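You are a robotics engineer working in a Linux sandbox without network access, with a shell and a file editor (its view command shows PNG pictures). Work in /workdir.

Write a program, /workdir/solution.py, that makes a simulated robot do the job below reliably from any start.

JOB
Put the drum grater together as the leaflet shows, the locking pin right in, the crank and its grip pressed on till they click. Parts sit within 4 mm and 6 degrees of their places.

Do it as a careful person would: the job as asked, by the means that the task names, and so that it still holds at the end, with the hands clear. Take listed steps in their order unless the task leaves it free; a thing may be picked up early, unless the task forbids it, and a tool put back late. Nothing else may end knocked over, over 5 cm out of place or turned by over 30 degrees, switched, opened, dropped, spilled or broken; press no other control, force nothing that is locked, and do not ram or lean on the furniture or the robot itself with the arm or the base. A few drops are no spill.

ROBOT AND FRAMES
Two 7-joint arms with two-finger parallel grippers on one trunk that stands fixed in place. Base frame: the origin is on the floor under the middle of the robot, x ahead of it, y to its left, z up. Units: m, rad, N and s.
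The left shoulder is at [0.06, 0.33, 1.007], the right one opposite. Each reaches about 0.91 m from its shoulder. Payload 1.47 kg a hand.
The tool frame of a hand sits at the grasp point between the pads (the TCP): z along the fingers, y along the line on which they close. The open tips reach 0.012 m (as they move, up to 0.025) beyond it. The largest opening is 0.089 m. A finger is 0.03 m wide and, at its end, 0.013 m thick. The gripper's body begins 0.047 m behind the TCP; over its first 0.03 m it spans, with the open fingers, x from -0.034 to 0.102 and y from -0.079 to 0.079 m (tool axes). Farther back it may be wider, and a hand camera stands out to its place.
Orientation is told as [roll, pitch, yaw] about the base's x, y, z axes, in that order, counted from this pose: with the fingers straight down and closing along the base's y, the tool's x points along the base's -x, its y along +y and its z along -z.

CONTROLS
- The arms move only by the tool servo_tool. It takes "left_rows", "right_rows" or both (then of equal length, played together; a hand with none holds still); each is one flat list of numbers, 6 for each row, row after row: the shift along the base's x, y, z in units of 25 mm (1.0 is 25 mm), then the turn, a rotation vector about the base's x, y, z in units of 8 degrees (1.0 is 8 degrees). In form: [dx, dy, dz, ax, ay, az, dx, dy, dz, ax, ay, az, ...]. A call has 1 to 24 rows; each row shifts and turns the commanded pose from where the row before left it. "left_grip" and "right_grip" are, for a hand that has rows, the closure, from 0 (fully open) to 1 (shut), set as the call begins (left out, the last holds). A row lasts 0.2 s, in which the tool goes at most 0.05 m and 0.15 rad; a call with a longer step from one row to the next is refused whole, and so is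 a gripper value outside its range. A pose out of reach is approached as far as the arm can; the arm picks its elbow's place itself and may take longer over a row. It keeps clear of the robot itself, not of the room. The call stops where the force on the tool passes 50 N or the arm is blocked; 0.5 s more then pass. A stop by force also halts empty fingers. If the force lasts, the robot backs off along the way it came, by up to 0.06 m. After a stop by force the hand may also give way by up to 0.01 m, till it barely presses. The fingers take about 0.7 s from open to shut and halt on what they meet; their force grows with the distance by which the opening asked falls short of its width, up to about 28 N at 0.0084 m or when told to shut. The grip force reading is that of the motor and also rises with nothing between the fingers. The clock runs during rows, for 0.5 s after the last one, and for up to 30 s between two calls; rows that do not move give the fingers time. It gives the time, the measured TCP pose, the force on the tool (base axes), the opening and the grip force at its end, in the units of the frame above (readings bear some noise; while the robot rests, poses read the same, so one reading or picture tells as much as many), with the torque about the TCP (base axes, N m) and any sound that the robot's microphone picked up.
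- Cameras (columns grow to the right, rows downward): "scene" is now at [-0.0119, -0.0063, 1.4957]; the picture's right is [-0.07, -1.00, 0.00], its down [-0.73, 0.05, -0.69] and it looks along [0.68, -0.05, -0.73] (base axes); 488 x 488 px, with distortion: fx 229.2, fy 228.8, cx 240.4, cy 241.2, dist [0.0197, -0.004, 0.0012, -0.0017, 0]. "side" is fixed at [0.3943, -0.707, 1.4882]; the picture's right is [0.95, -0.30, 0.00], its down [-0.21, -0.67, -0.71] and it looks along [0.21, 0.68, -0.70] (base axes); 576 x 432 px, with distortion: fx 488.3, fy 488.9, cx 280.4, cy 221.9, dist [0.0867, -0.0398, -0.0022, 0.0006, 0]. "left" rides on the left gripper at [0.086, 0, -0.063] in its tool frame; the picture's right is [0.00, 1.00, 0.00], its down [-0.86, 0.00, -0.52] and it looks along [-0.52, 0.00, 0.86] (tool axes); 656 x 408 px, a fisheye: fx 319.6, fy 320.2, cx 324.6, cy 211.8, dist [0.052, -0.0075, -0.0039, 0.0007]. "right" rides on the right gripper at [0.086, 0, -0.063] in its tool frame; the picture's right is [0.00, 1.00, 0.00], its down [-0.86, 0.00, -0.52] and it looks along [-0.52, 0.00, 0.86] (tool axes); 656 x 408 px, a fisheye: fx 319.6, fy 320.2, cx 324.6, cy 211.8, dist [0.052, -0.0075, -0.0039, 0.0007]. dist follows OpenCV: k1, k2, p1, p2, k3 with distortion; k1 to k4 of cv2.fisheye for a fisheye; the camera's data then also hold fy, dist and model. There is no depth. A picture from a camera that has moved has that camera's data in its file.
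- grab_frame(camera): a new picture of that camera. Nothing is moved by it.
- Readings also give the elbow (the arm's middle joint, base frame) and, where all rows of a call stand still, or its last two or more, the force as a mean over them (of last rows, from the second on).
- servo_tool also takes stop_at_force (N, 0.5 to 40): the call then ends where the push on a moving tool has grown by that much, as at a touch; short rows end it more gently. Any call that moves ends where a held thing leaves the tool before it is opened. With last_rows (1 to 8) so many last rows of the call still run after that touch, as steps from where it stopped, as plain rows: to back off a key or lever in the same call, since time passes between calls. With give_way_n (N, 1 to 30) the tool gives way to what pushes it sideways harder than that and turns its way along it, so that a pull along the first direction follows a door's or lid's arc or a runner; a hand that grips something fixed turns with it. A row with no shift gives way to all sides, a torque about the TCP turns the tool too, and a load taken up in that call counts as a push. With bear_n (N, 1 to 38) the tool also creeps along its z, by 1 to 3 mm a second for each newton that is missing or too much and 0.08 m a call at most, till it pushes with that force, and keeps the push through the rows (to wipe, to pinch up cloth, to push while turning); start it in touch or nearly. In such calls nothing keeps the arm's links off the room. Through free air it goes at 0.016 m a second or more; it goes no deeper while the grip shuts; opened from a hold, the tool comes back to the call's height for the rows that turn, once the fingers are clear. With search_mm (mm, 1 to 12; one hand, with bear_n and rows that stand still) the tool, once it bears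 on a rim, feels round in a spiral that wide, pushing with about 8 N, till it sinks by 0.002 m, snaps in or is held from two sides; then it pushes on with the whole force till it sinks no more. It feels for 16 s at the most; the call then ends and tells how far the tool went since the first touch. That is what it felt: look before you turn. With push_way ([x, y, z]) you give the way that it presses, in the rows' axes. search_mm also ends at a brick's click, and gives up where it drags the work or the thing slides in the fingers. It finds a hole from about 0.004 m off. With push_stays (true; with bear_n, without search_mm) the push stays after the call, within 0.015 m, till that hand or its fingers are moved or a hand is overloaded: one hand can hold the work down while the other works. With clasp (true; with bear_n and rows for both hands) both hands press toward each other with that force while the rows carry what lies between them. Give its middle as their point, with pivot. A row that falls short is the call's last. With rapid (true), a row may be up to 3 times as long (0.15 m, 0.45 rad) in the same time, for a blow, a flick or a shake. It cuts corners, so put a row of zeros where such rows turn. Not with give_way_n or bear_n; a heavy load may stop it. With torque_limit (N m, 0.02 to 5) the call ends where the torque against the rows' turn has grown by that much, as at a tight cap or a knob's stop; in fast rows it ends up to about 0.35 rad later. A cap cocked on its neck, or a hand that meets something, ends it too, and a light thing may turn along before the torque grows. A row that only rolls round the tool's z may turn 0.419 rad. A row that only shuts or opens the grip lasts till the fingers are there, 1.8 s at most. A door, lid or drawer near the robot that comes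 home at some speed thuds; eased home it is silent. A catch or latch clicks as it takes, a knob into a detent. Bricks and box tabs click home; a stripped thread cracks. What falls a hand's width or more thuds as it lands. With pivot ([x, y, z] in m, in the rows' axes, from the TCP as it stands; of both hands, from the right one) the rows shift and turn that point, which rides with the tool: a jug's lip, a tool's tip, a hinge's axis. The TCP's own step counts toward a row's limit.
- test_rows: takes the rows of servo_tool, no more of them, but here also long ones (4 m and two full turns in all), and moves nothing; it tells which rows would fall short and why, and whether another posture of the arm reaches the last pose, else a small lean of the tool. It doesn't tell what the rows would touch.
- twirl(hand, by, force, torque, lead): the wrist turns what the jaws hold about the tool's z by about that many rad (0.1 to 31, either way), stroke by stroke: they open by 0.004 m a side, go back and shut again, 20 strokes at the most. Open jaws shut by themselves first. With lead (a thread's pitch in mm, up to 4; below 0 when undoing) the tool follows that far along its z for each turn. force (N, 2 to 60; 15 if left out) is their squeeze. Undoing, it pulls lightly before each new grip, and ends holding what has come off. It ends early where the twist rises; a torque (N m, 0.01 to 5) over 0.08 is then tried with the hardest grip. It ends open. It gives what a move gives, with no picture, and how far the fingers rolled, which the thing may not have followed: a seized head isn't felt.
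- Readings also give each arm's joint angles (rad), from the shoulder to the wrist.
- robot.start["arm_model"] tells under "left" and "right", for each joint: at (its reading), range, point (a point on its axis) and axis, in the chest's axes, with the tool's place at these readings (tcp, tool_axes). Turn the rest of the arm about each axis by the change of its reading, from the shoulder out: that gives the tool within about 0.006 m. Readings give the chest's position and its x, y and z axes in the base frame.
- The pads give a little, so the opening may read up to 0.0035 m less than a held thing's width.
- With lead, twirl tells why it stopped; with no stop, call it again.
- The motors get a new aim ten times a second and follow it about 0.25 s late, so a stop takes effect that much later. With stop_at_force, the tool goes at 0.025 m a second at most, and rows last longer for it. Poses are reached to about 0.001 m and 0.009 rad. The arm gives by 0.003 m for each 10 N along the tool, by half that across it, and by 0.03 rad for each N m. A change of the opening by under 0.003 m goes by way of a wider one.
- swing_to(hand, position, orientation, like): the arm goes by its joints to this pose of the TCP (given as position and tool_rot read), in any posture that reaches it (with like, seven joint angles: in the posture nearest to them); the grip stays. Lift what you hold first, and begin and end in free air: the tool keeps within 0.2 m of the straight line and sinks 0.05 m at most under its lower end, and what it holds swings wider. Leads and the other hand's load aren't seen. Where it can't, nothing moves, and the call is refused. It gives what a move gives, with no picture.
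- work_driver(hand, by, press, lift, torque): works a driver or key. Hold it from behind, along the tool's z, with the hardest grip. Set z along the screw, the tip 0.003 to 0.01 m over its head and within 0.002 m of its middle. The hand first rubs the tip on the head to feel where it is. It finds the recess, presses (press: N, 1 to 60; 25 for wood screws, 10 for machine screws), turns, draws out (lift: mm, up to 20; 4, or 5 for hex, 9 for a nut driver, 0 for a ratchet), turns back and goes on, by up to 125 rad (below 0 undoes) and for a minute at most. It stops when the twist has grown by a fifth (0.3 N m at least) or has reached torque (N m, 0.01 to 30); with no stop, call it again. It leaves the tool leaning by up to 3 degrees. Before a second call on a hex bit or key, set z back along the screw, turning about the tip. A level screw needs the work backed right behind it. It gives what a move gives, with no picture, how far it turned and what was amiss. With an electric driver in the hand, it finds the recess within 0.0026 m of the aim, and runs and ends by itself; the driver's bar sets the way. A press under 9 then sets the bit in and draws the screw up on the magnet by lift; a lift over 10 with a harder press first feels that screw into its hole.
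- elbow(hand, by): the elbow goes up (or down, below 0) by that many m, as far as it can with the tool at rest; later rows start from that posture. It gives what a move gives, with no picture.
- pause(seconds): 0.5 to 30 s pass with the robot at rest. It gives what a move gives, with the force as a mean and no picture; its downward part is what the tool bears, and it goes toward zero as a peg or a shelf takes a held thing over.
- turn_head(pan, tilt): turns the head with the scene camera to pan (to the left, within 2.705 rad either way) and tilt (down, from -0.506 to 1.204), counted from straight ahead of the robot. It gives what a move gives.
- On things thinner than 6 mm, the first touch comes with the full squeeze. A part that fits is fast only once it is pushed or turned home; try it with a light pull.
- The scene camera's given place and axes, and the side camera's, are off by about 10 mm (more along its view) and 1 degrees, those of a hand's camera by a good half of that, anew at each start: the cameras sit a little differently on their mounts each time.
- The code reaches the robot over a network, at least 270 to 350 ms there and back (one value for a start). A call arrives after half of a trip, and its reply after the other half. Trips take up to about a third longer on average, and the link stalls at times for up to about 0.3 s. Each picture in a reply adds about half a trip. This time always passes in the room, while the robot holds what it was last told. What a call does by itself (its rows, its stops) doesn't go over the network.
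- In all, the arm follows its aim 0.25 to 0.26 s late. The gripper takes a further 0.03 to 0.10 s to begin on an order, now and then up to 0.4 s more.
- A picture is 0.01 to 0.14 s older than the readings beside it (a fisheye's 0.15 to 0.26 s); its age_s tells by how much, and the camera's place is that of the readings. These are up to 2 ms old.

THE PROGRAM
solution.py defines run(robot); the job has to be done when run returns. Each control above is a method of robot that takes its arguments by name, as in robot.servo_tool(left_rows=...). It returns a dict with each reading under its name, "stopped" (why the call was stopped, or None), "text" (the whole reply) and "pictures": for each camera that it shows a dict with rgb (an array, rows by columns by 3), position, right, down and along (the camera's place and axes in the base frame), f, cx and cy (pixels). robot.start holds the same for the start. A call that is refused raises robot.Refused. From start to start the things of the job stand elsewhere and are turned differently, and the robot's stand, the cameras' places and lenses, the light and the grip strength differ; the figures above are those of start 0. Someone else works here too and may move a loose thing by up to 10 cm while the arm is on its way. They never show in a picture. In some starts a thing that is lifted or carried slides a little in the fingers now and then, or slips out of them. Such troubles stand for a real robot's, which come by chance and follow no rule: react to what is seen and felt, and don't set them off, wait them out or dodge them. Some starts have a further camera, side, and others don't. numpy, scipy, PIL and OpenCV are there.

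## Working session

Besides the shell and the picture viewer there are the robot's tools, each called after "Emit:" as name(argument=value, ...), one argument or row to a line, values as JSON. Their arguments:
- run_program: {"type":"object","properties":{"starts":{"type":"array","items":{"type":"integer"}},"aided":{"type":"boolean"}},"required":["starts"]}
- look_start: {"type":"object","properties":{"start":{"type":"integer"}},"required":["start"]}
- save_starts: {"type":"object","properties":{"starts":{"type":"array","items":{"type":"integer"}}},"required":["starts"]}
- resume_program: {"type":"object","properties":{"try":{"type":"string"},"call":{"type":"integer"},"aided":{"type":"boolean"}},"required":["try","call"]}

Start 0 reads:
time: 0.0
left_position: [0.4347, 0.1594, 1.0301]
left_tool_rot: [0.0, 0.0, 0.0]
left_ft_force: [0.3, 0.3, 0.9]
left_ft_torque: [0.01, 0.0, 0.01]
left_grip_width: 0.0889
left_finger_force: 0.0
left_joint angles: [0.695, -0.232, -0.239, 2.096, -0.058, 1.272, -2.663]
left_elbow: [0.0568, 0.3508, 1.3022]
right_position: [0.3816, -0.2621, 1.0921]
right_tool_rot: [0.001, -0.002, 0.0]
right_ft_force: [-0.8, 0.1, 0.4]
right_ft_torque: [0.01, -0.01, -0.01]
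right_grip_width: 0.0887
right_finger_force: 0.0
right_joint angles: [1.297, -0.761, -0.703, 2.124, -0.464, 1.637, -2.429]
right_elbow: [0.0461, -0.5046, 1.2474]
chest position: [0.0001, 0.0001, 1.0069]
chest axes: [[1.0, 0.0004, 0.0], [-0.0004, 1.0, 0.0], [0.0, 0.0, 1.0]]
head pan, tilt: [-0.07, 0.815]
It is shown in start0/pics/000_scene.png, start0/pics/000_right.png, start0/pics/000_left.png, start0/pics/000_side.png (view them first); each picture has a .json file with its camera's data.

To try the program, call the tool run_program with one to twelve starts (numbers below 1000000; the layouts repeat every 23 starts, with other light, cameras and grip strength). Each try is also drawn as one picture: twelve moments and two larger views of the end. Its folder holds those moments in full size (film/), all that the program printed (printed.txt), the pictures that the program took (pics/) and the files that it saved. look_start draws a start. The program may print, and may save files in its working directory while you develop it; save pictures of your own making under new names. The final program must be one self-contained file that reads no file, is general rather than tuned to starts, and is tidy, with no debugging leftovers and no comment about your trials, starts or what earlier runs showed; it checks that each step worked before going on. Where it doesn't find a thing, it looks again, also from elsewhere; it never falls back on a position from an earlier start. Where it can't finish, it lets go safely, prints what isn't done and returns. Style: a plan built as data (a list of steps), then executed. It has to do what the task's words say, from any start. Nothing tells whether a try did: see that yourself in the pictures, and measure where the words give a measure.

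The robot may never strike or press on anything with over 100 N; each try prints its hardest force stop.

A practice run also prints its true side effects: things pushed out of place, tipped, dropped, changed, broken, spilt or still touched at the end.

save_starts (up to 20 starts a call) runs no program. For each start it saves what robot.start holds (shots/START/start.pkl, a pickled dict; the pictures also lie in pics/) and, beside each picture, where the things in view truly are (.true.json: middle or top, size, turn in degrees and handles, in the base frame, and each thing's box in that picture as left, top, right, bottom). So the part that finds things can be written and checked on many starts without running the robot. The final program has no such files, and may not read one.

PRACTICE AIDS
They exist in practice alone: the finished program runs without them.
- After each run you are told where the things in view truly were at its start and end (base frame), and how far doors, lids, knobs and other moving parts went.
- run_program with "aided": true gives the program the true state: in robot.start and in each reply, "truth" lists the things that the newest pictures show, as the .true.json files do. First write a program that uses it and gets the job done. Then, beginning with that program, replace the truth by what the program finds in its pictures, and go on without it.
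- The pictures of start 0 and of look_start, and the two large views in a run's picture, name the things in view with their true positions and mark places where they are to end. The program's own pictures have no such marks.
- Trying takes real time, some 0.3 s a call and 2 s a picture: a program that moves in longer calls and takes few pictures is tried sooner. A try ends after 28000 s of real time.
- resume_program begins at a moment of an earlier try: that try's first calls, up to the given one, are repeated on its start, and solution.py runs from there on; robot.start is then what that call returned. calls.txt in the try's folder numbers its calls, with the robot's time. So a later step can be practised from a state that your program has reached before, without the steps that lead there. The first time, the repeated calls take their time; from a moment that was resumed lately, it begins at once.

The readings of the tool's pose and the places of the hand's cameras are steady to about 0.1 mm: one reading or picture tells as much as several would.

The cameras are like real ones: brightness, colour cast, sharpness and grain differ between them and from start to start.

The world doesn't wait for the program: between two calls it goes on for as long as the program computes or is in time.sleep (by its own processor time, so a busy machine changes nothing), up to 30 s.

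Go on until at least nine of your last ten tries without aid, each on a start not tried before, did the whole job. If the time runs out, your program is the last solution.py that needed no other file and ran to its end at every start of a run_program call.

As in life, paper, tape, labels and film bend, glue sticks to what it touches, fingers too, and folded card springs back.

```bash
cd /workdir; ls -laR . | head -50; for f in start0/pics/*.json; do echo $f; cat $f; echo; done; nproc; free -g; python3 -c "import cv2, scipy, numpy; print(cv2.__version__, scipy.__version__, numpy.__version__)"; pip list 2>/dev/null
```

```text
.:
total 16
drwxr-xr-x  4 agent agent 4096 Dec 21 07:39 .
drwxr-xr-x 22 root  root  4096 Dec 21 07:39 ..
drwxr-xr-x  2 agent agent 4096 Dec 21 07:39 pics
drwxr-xr-x  3 agent agent 4096 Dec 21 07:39 start0

./pics:
total 8
drwxr-xr-x 2 agent agent 4096 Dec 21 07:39 .
drwxr-xr-x 4 agent agent 4096 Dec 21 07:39 ..

./start0:
total 12
drwxr-xr-x 3 agent agent 4096 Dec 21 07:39 .
drwxr-xr-x 4 agent agent 4096 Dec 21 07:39 ..
drwxr-xr-x 2 agent agent 4096 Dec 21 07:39 pics

./start0/pics:
total 1292
drwxr-xr-x 2 agent agent   4096 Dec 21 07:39 .
drwxr-xr-x 3 agent agent   4096 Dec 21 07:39 ..
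-rw-r--r-- 1 agent agent    267 Jan  1  1970 000_left.json
-rw-r--r-- 1 agent agent 325310 Jan  1  1970 000_left.png
-rw-r--r-- 1 agent agent    269 Jan  1  1970 000_right.json
-rw-r--r-- 1 agent agent 332669 Jan  1  1970 000_right.png
-rw-r--r-- 1 agent agent    277 Jan  1  1970 000_scene.json
-rw-r--r-- 1 agent agent 296318 Jan  1  1970 000_scene.png
-rw-r--r-- 1 agent agent    277 Jan  1  1970 000_side.json
-rw-r--r-- 1 agent agent 332752 Jan  1  1970 000_side.png
start0/pics/000_left.json
{"position": [0.3485, 0.1583, 1.0934], "right": [-0.0003, 1.0, 0.0005], "down": [0.856, -0.0, 0.5169], "along": [0.5169, 0.0006, -0.856], "f": 319.6, "cx": 324.6, "cy": 211.8, "fy": 320.2, "dist": [0.052, -0.0075, -0.0039, 0.0007], "model": "fisheye", "age_s": 0.215}
start0/pics/000_right.json
{"position": [0.296, -0.2621, 1.156], "right": [0.0007, 1.0, -0.0004], "down": [0.855, -0.0004, 0.5186], "along": [0.5186, -0.0007, -0.855], "f": 319.6, "cx": 324.6, "cy": 211.8, "fy": 320.2, "dist": [0.052, -0.0075, -0.0039, 0.0007], "model": "fisheye", "age_s": 0.22}
start0/pics/000_scene.json
{"position": [-0.0119, -0.0063, 1.4957], "right": [-0.069, -0.9976, 0.0], "down": [-0.7259, 0.0502, -0.686], "along": [0.6843, -0.0473, -0.7276], "f": 229.2, "cx": 240.4, "cy": 241.2, "fy": 228.8, "dist": [0.0197, -0.004, 0.0012, -0.0017, 0], "model": "radial", "age_s": 0.107}
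start0/pics/000_side.json
{"position": [0.3943, -0.707, 1.4882], "right": [0.9537, -0.3006, 0.0], "down": [-0.2104, -0.6675, -0.7143], "along": [0.2147, 0.6813, -0.6998], "f": 488.3, "cx": 280.4, "cy": 221.9, "fy": 488.9, "dist": [0.0867, -0.0398, -0.0022, 0.0006, 0], "model": "radial", "age_s": 0.099}
2
               total        used        free      shared  buff/cache   available
Mem:               3           0           3           0           0           3
Swap:              0           0           0
4.12.0 1.16.1 2.3.5
```

View /workdir/start0/pics/000_scene.png

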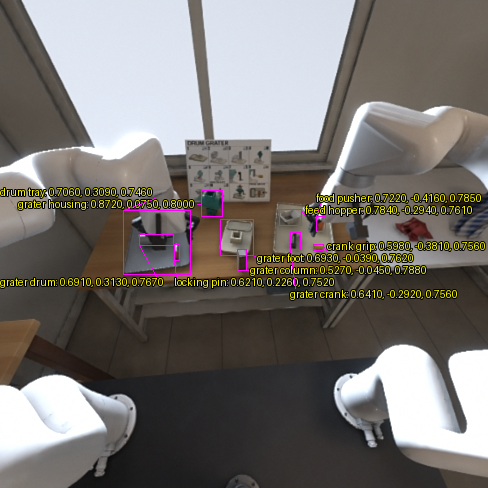

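View /workdir/start0/pics/000_right.png

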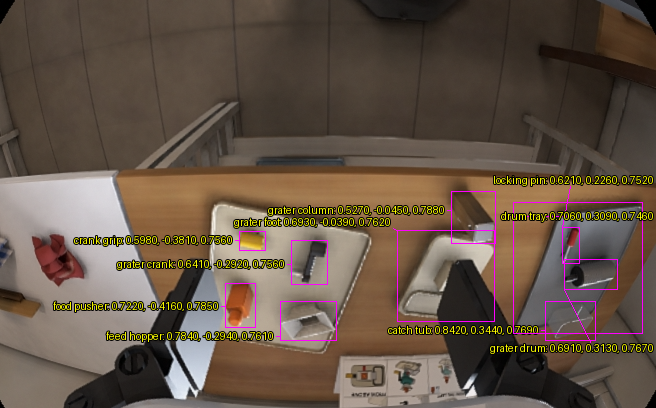

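View /workdir/start0/pics/000_left.png

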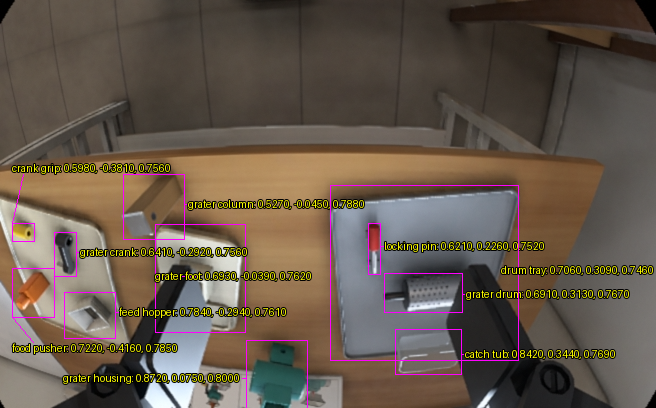

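View /workdir/start0/pics/000_side.png

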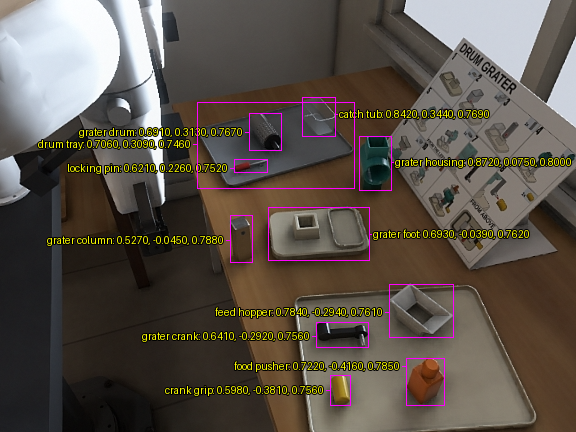

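Emit:
save_starts(
  starts=[0,1,2,3,4,5,6,7,8,9,10,11],
)

```text
shots/0: start.pkl, pics/000_scene.true.json, pics/000_right.true.json, pics/000_left.true.json, pics/000_side.true.json
shots/1: start.pkl, pics/000_scene.true.json, pics/000_right.true.json, pics/000_left.true.json, pics/000_side.true.json
shots/2: start.pkl, pics/000_scene.true.json, pics/000_right.true.json, pics/000_left.true.json, pics/000_side.true.json
shots/3: start.pkl, pics/000_scene.true.json, pics/000_right.true.json, pics/000_left.true.json, pics/000_side.true.json
shots/4: start.pkl, pics/000_scene.true.json, pics/000_right.true.json, pics/000_left.true.json, pics/000_side.true.json
shots/5: start.pkl, pics/000_scene.true.json, pics/000_right.true.json, pics/000_left.true.json, pics/000_side.true.json
shots/6: start.pkl, pics/000_scene.true.json, pics/000_right.true.json, pics/000_left.true.json, pics/000_side.true.json
shots/7: start.pkl, pics/000_scene.true.json, pics/000_right.true.json, pics/000_left.true.json, pics/000_side.true.json
shots/8: start.pkl, pics/000_scene.true.json, pics/000_right.true.json, pics/000_left.true.json, pics/000_side.true.json
shots/9: start.pkl, pics/000_scene.true.json, pics/000_right.true.json, pics/000_left.true.json, pics/000_side.true.json
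shots/10: start.pkl, pics/000_scene.true.json, pics/000_right.true.json, pics/000_left.true.json, pics/000_side.true.json
shots/11: start.pkl, pics/000_scene.true.json, pics/000_right.true.json, pics/000_left.true.json, pics/000_side.true.json
```

Emit:
save_starts(
  starts=[12,13,14,15,16,17,18,19,20,21,22],
)

```text
shots/12: start.pkl, pics/000_scene.true.json, pics/000_right.true.json, pics/000_left.true.json, pics/000_side.true.json
shots/13: start.pkl, pics/000_scene.true.json, pics/000_right.true.json, pics/000_left.true.json, pics/000_side.true.json
shots/14: start.pkl, pics/000_scene.true.json, pics/000_right.true.json, pics/000_left.true.json, pics/000_side.true.json
shots/15: start.pkl, pics/000_scene.true.json, pics/000_right.true.json, pics/000_left.true.json, pics/000_side.true.json
shots/16: start.pkl, pics/000_scene.true.json, pics/000_right.true.json, pics/000_left.true.json, pics/000_side.true.json
shots/17: start.pkl, pics/000_scene.true.json, pics/000_right.true.json, pics/000_left.true.json, pics/000_side.true.json
shots/18: start.pkl, pics/000_scene.true.json, pics/000_right.true.json, pics/000_left.true.json, pics/000_side.true.json
shots/19: start.pkl, pics/000_scene.true.json, pics/000_right.true.json, pics/000_left.true.json, pics/000_side.true.json
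shots/20: start.pkl, pics/000_scene.true.json, pics/000_right.true.json, pics/000_left.true.json, pics/000_side.true.json
shots/21: start.pkl, pics/000_scene.true.json, pics/000_right.true.json, pics/000_left.true.json, pics/000_side.true.json
shots/22: start.pkl, pics/000_scene.true.json, pics/000_right.true.json, pics/000_left.true.json, pics/000_side.true.json
```

```bash
cd /workdir; ls shots/0 shots/0/pics; cat shots/0/pics/000_side.true.json; echo; cat shots/0/pics/000_scene.true.json; python3 -c "
import pickle
d=pickle.load(open('shots/0/start.pkl','rb'))
for k,v in d.items():
    if k=='pictures':
        for c,p in v.items(): print(c,{a:(b.shape if hasattr(b,'shape') and b.ndim>1 else b) for a,b in p.items()})
    else: print(k,':',v)
"
```

```text
shots/0:
pics
start.pkl

shots/0/pics:
000_left.json
000_left.png
000_left.true.json
000_right.json
000_right.png
000_right.true.json
000_scene.json
000_scene.png
000_scene.true.json
000_side.json
000_side.png
000_side.true.json
{"time_s": 0.0, "things": [{"name": "grater foot", "centre": [0.693, -0.039, 0.762], "size": [0.2, 0.13, 0.044], "yaw": 167.0, "tilt": 0, "foot_top_z": [0.74, 0.784], "box": [268, 207, 369, 260]}, {"name": "catch tub", "centre": [0.842, 0.344, 0.769], "size": [0.056, 0.108, 0.05], "yaw": 4.0, "tilt": 0, "foot_top_z": [0.744, 0.794], "box": [302, 97, 335, 136]}, {"name": "grater column", "centre": [0.527, -0.045, 0.788], "size": [0.03, 0.03, 0.096], "yaw": 9.0, "tilt": 0, "foot_top_z": [0.74, 0.836], "box": [230, 215, 252, 262]}, {"name": "grater housing", "centre": [0.872, 0.075, 0.8], "size": [0.088, 0.058, 0.12], "yaw": 72.0, "tilt": 0, "foot_top_z": [0.74, 0.86], "box": [359, 136, 391, 190]}, {"name": "locking pin", "centre": [0.621, 0.226, 0.752], "size": [0.015, 0.015, 0.082], "yaw": -85.0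, "tilt": 90, "foot_top_z": [0.744, 0.759], "box": [234, 159, 267, 172]}, {"name": "grater drum", "centre": [0.691, 0.313, 0.767], "size": [0.046, 0.046, 0.135], "yaw": 96.0, "tilt": 90, "foot_top_z": [0.744, 0.79], "box": [249, 113, 281, 150]}, {"name": "feed hopper", "centre": [0.784, -0.294, 0.761], "size": [0.092, 0.058, 0.034], "yaw": -68.0, "tilt": 0, "foot_top_z": [0.744, 0.778], "box": [389, 284, 453, 337]}, {"name": "food pusher", "centre": [0.722, -0.416, 0.785], "size": [0.035, 0.035, 0.082], "yaw": -79.0, "tilt": 0, "foot_top_z": [0.744, 0.826], "box": [406, 358, 444, 405]}, {"name": "grater crank", "centre": [0.641, -0.292, 0.756], "size": [0.085, 0.023, 0.046], "yaw": -13.0, "tilt": 90, "foot_top_z": [0.744, 0.767], "box": [316, 322, 368, 347]}, {"name": "crank grip", "centre": [0.598, -0.381, 0.756], "size": [0.023, 0.023, 0.038], "yaw": 76.0, "tilt": 90, "foot_top_z": [0.744, 0.767], "box": [330, 375, 350, 405]}, {"name": "drum tray", "centre": [0.706, 0.309, 0.746], "size": [0.26, 0.34, 0.012], "yaw": -85.0, "tilt": 0, "foot_top_z": [0.74, 0.752], "box": [197, 102, 354, 188]}]}
{"time_s": 0.0, "things": [{"name": "grater foot", "centre": [0.693, -0.039, 0.762], "size": [0.2, 0.13, 0.044], "yaw": 167.0, "tilt": 0, "foot_top_z": [0.74, 0.784], "box": [220, 219, 253, 255]}, {"name": "catch tub", "centre": [0.842, 0.344, 0.769], "size": [0.056, 0.108, 0.05], "yaw": 4.0, "tilt": 0, "foot_top_z": [0.744, 0.794]}, {"name": "grater column", "centre": [0.527, -0.045, 0.788], "size": [0.03, 0.03, 0.096], "yaw": 9.0, "tilt": 0, "foot_top_z": [0.74, 0.836], "box": [237, 249, 246, 270]}, {"name": "grater housing", "centre": [0.872, 0.075, 0.8], "size": [0.088, 0.058, 0.12], "yaw": 72.0, "tilt": 0, "foot_top_z": [0.74, 0.86], "box": [201, 190, 222, 216]}, {"name": "locking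 pin", "centre": [0.621, 0.226, 0.752], "size": [0.015, 0.015, 0.082], "yaw": -85.0, "tilt": 90, "foot_top_z": [0.744, 0.759], "box": [174, 244, 179, 260]}, {"name": "grater drum", "centre": [0.691, 0.313, 0.767], "size": [0.046, 0.046, 0.135], "yaw": 96.0, "tilt": 90, "foot_top_z": [0.744, 0.79], "box": [139, 234, 173, 245]}, {"name": "feed hopper", "centre": [0.784, -0.294, 0.761], "size": [0.092, 0.058, 0.034], "yaw": -68.0, "tilt": 0, "foot_top_z": [0.744, 0.778], "box": [279, 209, 301, 225]}, {"name": "food pusher", "centre": [0.722, -0.416, 0.785], "size": [0.035, 0.035, 0.082], "yaw": -79.0, "tilt": 0, "foot_top_z": [0.744, 0.826], "box": [316, 216, 325, 231]}, {"name": "grater crank", "centre": [0.641, -0.292, 0.756], "size": [0.085, 0.023, 0.046], "yaw": -13.0, "tilt": 90, "foot_top_z": [0.744, 0.767], "box": [290, 232, 300, 249]}, {"name": "crank grip", "centre": [0.598, -0.381, 0.756], "size": [0.023, 0.023, 0.038], "yaw": 76.0, "tilt": 90, "foot_top_z": [0.744, 0.767], "box": [313, 244, 323, 250]}, {"name": "drum tray", "centre": [0.706, 0.309, 0.746], "size": [0.26, 0.34, 0.012], "yaw": -85.0, "tilt": 0, "foot_top_z": [0.74, 0.752], "box": [123, 210, 190, 274]}]}stopped : None
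text : time: 0.0
left_position: [0.4347, 0.1594, 1.0301]
left_tool_rot: [0.0, 0.0, 0.0]
left_ft_force: [0.3, 0.3, 0.9]
left_ft_torque: [0.01, 0.0, 0.01]
left_grip_width: 0.0889
left_finger_force: 0.0
left_joint angles: [0.695, -0.232, -0.239, 2.096, -0.058, 1.272, -2.663]
left_elbow: [0.0568, 0.3508, 1.3022]
right_position: [0.3816, -0.2621, 1.0921]
right_tool_rot: [0.001, -0.002, 0.0]
right_ft_force: [-0.8, 0.1, 0.4]
right_ft_torque: [0.01, -0.01, -0.01]
right_grip_width: 0.0887
right_finger_force: 0.0
right_joint angles: [1.297, -0.761, -0.703, 2.124, -0.464, 1.637, -2.429]
right_elbow: [0.0461, -0.5046, 1.2474]
chest position: [0.0001, 0.0001, 1.0069]
chest axes: [[1.0, 0.0004, 0.0], [-0.0004, 1.0, 0.0], [0.0, 0.0, 1.0]]
head pan, tilt: [-0.07, 0.815]
time : 0.0
left_position : [0.4347, 0.1594, 1.0301]
left_tool_rot : [0.0, 0.0, 0.0]
left_ft_force : [0.3, 0.3, 0.9]
left_ft_torque : [0.01, 0.0, 0.01]
left_grip_width : 0.0889
left_finger_force : 0.0
left_joint angles : [0.695, -0.232, -0.239, 2.096, -0.058, 1.272, -2.663]
left_elbow : [0.0568, 0.3508, 1.3022]
right_position : [0.3816, -0.2621, 1.0921]
right_tool_rot : [0.001, -0.002, 0.0]
right_ft_force : [-0.8, 0.1, 0.4]
right_ft_torque : [0.01, -0.01, -0.01]
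right_grip_width : 0.0887
right_finger_force : 0.0
right_joint angles : [1.297, -0.761, -0.703, 2.124, -0.464, 1.637, -2.429]
right_elbow : [0.0461, -0.5046, 1.2474]
chest position : [0.0001, 0.0001, 1.0069]
chest axes : [[1.0, 0.0004, 0.0], [-0.0004, 1.0, 0.0], [0.0, 0.0, 1.0]]
head pan, tilt : [-0.07, 0.815]
scene {'position': array([-0.0119, -0.0063,  1.4957]), 'right': array([-0.069 , -0.9976,  0.    ]), 'down': array([-0.7259,  0.0502, -0.686 ]), 'along': array([ 0.6843, -0.0473, -0.7276]), 'f': 229.2, 'cx': 240.4, 'cy': 241.2, 'fy': 228.8, 'dist': array([ 0.0197, -0.004 ,  0.0012, -0.0017,  0.    ]), 'model': 'radial', 'age_s': 0.107, 'rgb': (488, 488, 3)}
right {'position': array([ 0.296 , -0.2621,  1.156 ]), 'right': array([ 7.e-04,  1.e+00, -4.e-04]), 'down': array([ 8.550e-01, -4.000e-04,  5.186e-01]), 'along': array([ 5.186e-01, -7.000e-04, -8.550e-01]), 'f': 319.6, 'cx': 324.6, 'cy': 211.8, 'fy': 320.2, 'dist': array([ 0.052 , -0.0075, -0.0039,  0.0007]), 'model': 'fisheye', 'age_s': 0.22, 'rgb': (408, 656, 3)}
left {'position': array([0.3485, 0.1583, 1.0934]), 'right': array([-3.e-04,  1.e+00,  5.e-04]), 'down': array([ 0.856 , -0.    ,  0.5169]), 'along': array([ 5.169e-01,  6.000e-04, -8.560e-01]), 'f': 319.6, 'cx': 324.6, 'cy': 211.8, 'fy': 320.2, 'dist': array([ 0.052 , -0.0075, -0.0039,  0.0007]), 'model': 'fisheye', 'age_s': 0.215, 'rgb': (408, 656, 3)}
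side {'position': array([ 0.3943, -0.707 ,  1.4882]), 'right': array([ 0.9537, -0.3006,  0.    ]), 'down': array([-0.2104, -0.6675, -0.7143]), 'along': array([ 0.2147,  0.6813, -0.6998]), 'f': 488.3, 'cx': 280.4, 'cy': 221.9, 'fy': 488.9, 'dist': array([ 0.0867, -0.0398, -0.0022,  0.0006,  0.    ]), 'model': 'radial', 'age_s': 0.099, 'rgb': (432, 576, 3)}
arm_model : {'left': {'at': [0.69412, -0.23248, -0.23928, 2.09631, -0.05725, 1.27182, -2.66337], 'range': [[-3.05433, 3.05433], [-2.02458, 2.05949], [-3.05433, 3.05433], [-0.05236, 3.15905], [-3.05433, 3.05433], [-1.65806, 3.10669], [-3.05433, 3.05433]], 'point': [[0.06, 0.33, 0.0], [0.06, 0.33, 0.0], [0.0081, 0.3732, 0.2851], [0.0542, 0.351, 0.2969], [0.3672, 0.1939, 0.2699], [0.3672, 0.1939, 0.2699], [0.4346, 0.159, 0.1729]], 'axis': [[0.0, 0.0, -1.0], [0.6397, 0.7686, 0.0], [0.177, -0.1473, -0.9731], [0.4441, 0.8943, -0.0546], [-0.8486, 0.4394, 0.2946], [0.4599, 0.888, 0.0], [0.0, -0.0001, 1.0]], 'slides': [False, False, False, False, False, False, False], 'tcp': [0.4346, 0.159, 0.0231], 'tool_axes': [[-1.0, -0.0005, 0.0], [-0.0005, 1.0, 0.0001], [0.0, 0.0001, -1.0]]}, 'right': {'at': [1.29608, -0.76166, -0.70302, 2.12424, -0.46513, 1.63747, -2.4288], 'range': [[-3.05433, 3.05433], [-2.02458, 2.05949], [-3.05433, 3.05433], [-0.05236, 3.15905], [-3.05433, 3.05433], [-1.65806, 3.10669], [-3.05433, 3.05433]], 'point': [[0.06, -0.33, 0.0], [0.06, -0.33, 0.0], [0.0052, -0.5246, 0.212], [0.0457, -0.5059, 0.2397], [0.3234, -0.3119, 0.332], [0.3234, -0.3119, 0.332], [0.3811, -0.2623, 0.235]], 'axis': [[0.0, 0.0, 1.0], [-0.9625, 0.2712, 0.0], [-0.1872, -0.6643, 0.7237], [-0.6074, 0.6572, 0.4462], [0.7551, 0.6521, 0.0675], [-0.6535, 0.7569, -0.0015], [0.0017, -0.0005, -1.0]], 'slides': [False, False, False, False, False, False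, False], 'tcp': [0.3814, -0.2623, 0.0852], 'tool_axes': [[-1.0, 0.0006, -0.0017], [0.0006, 1.0, -0.0005], [0.0017, -0.0005, -1.0]]}}
```

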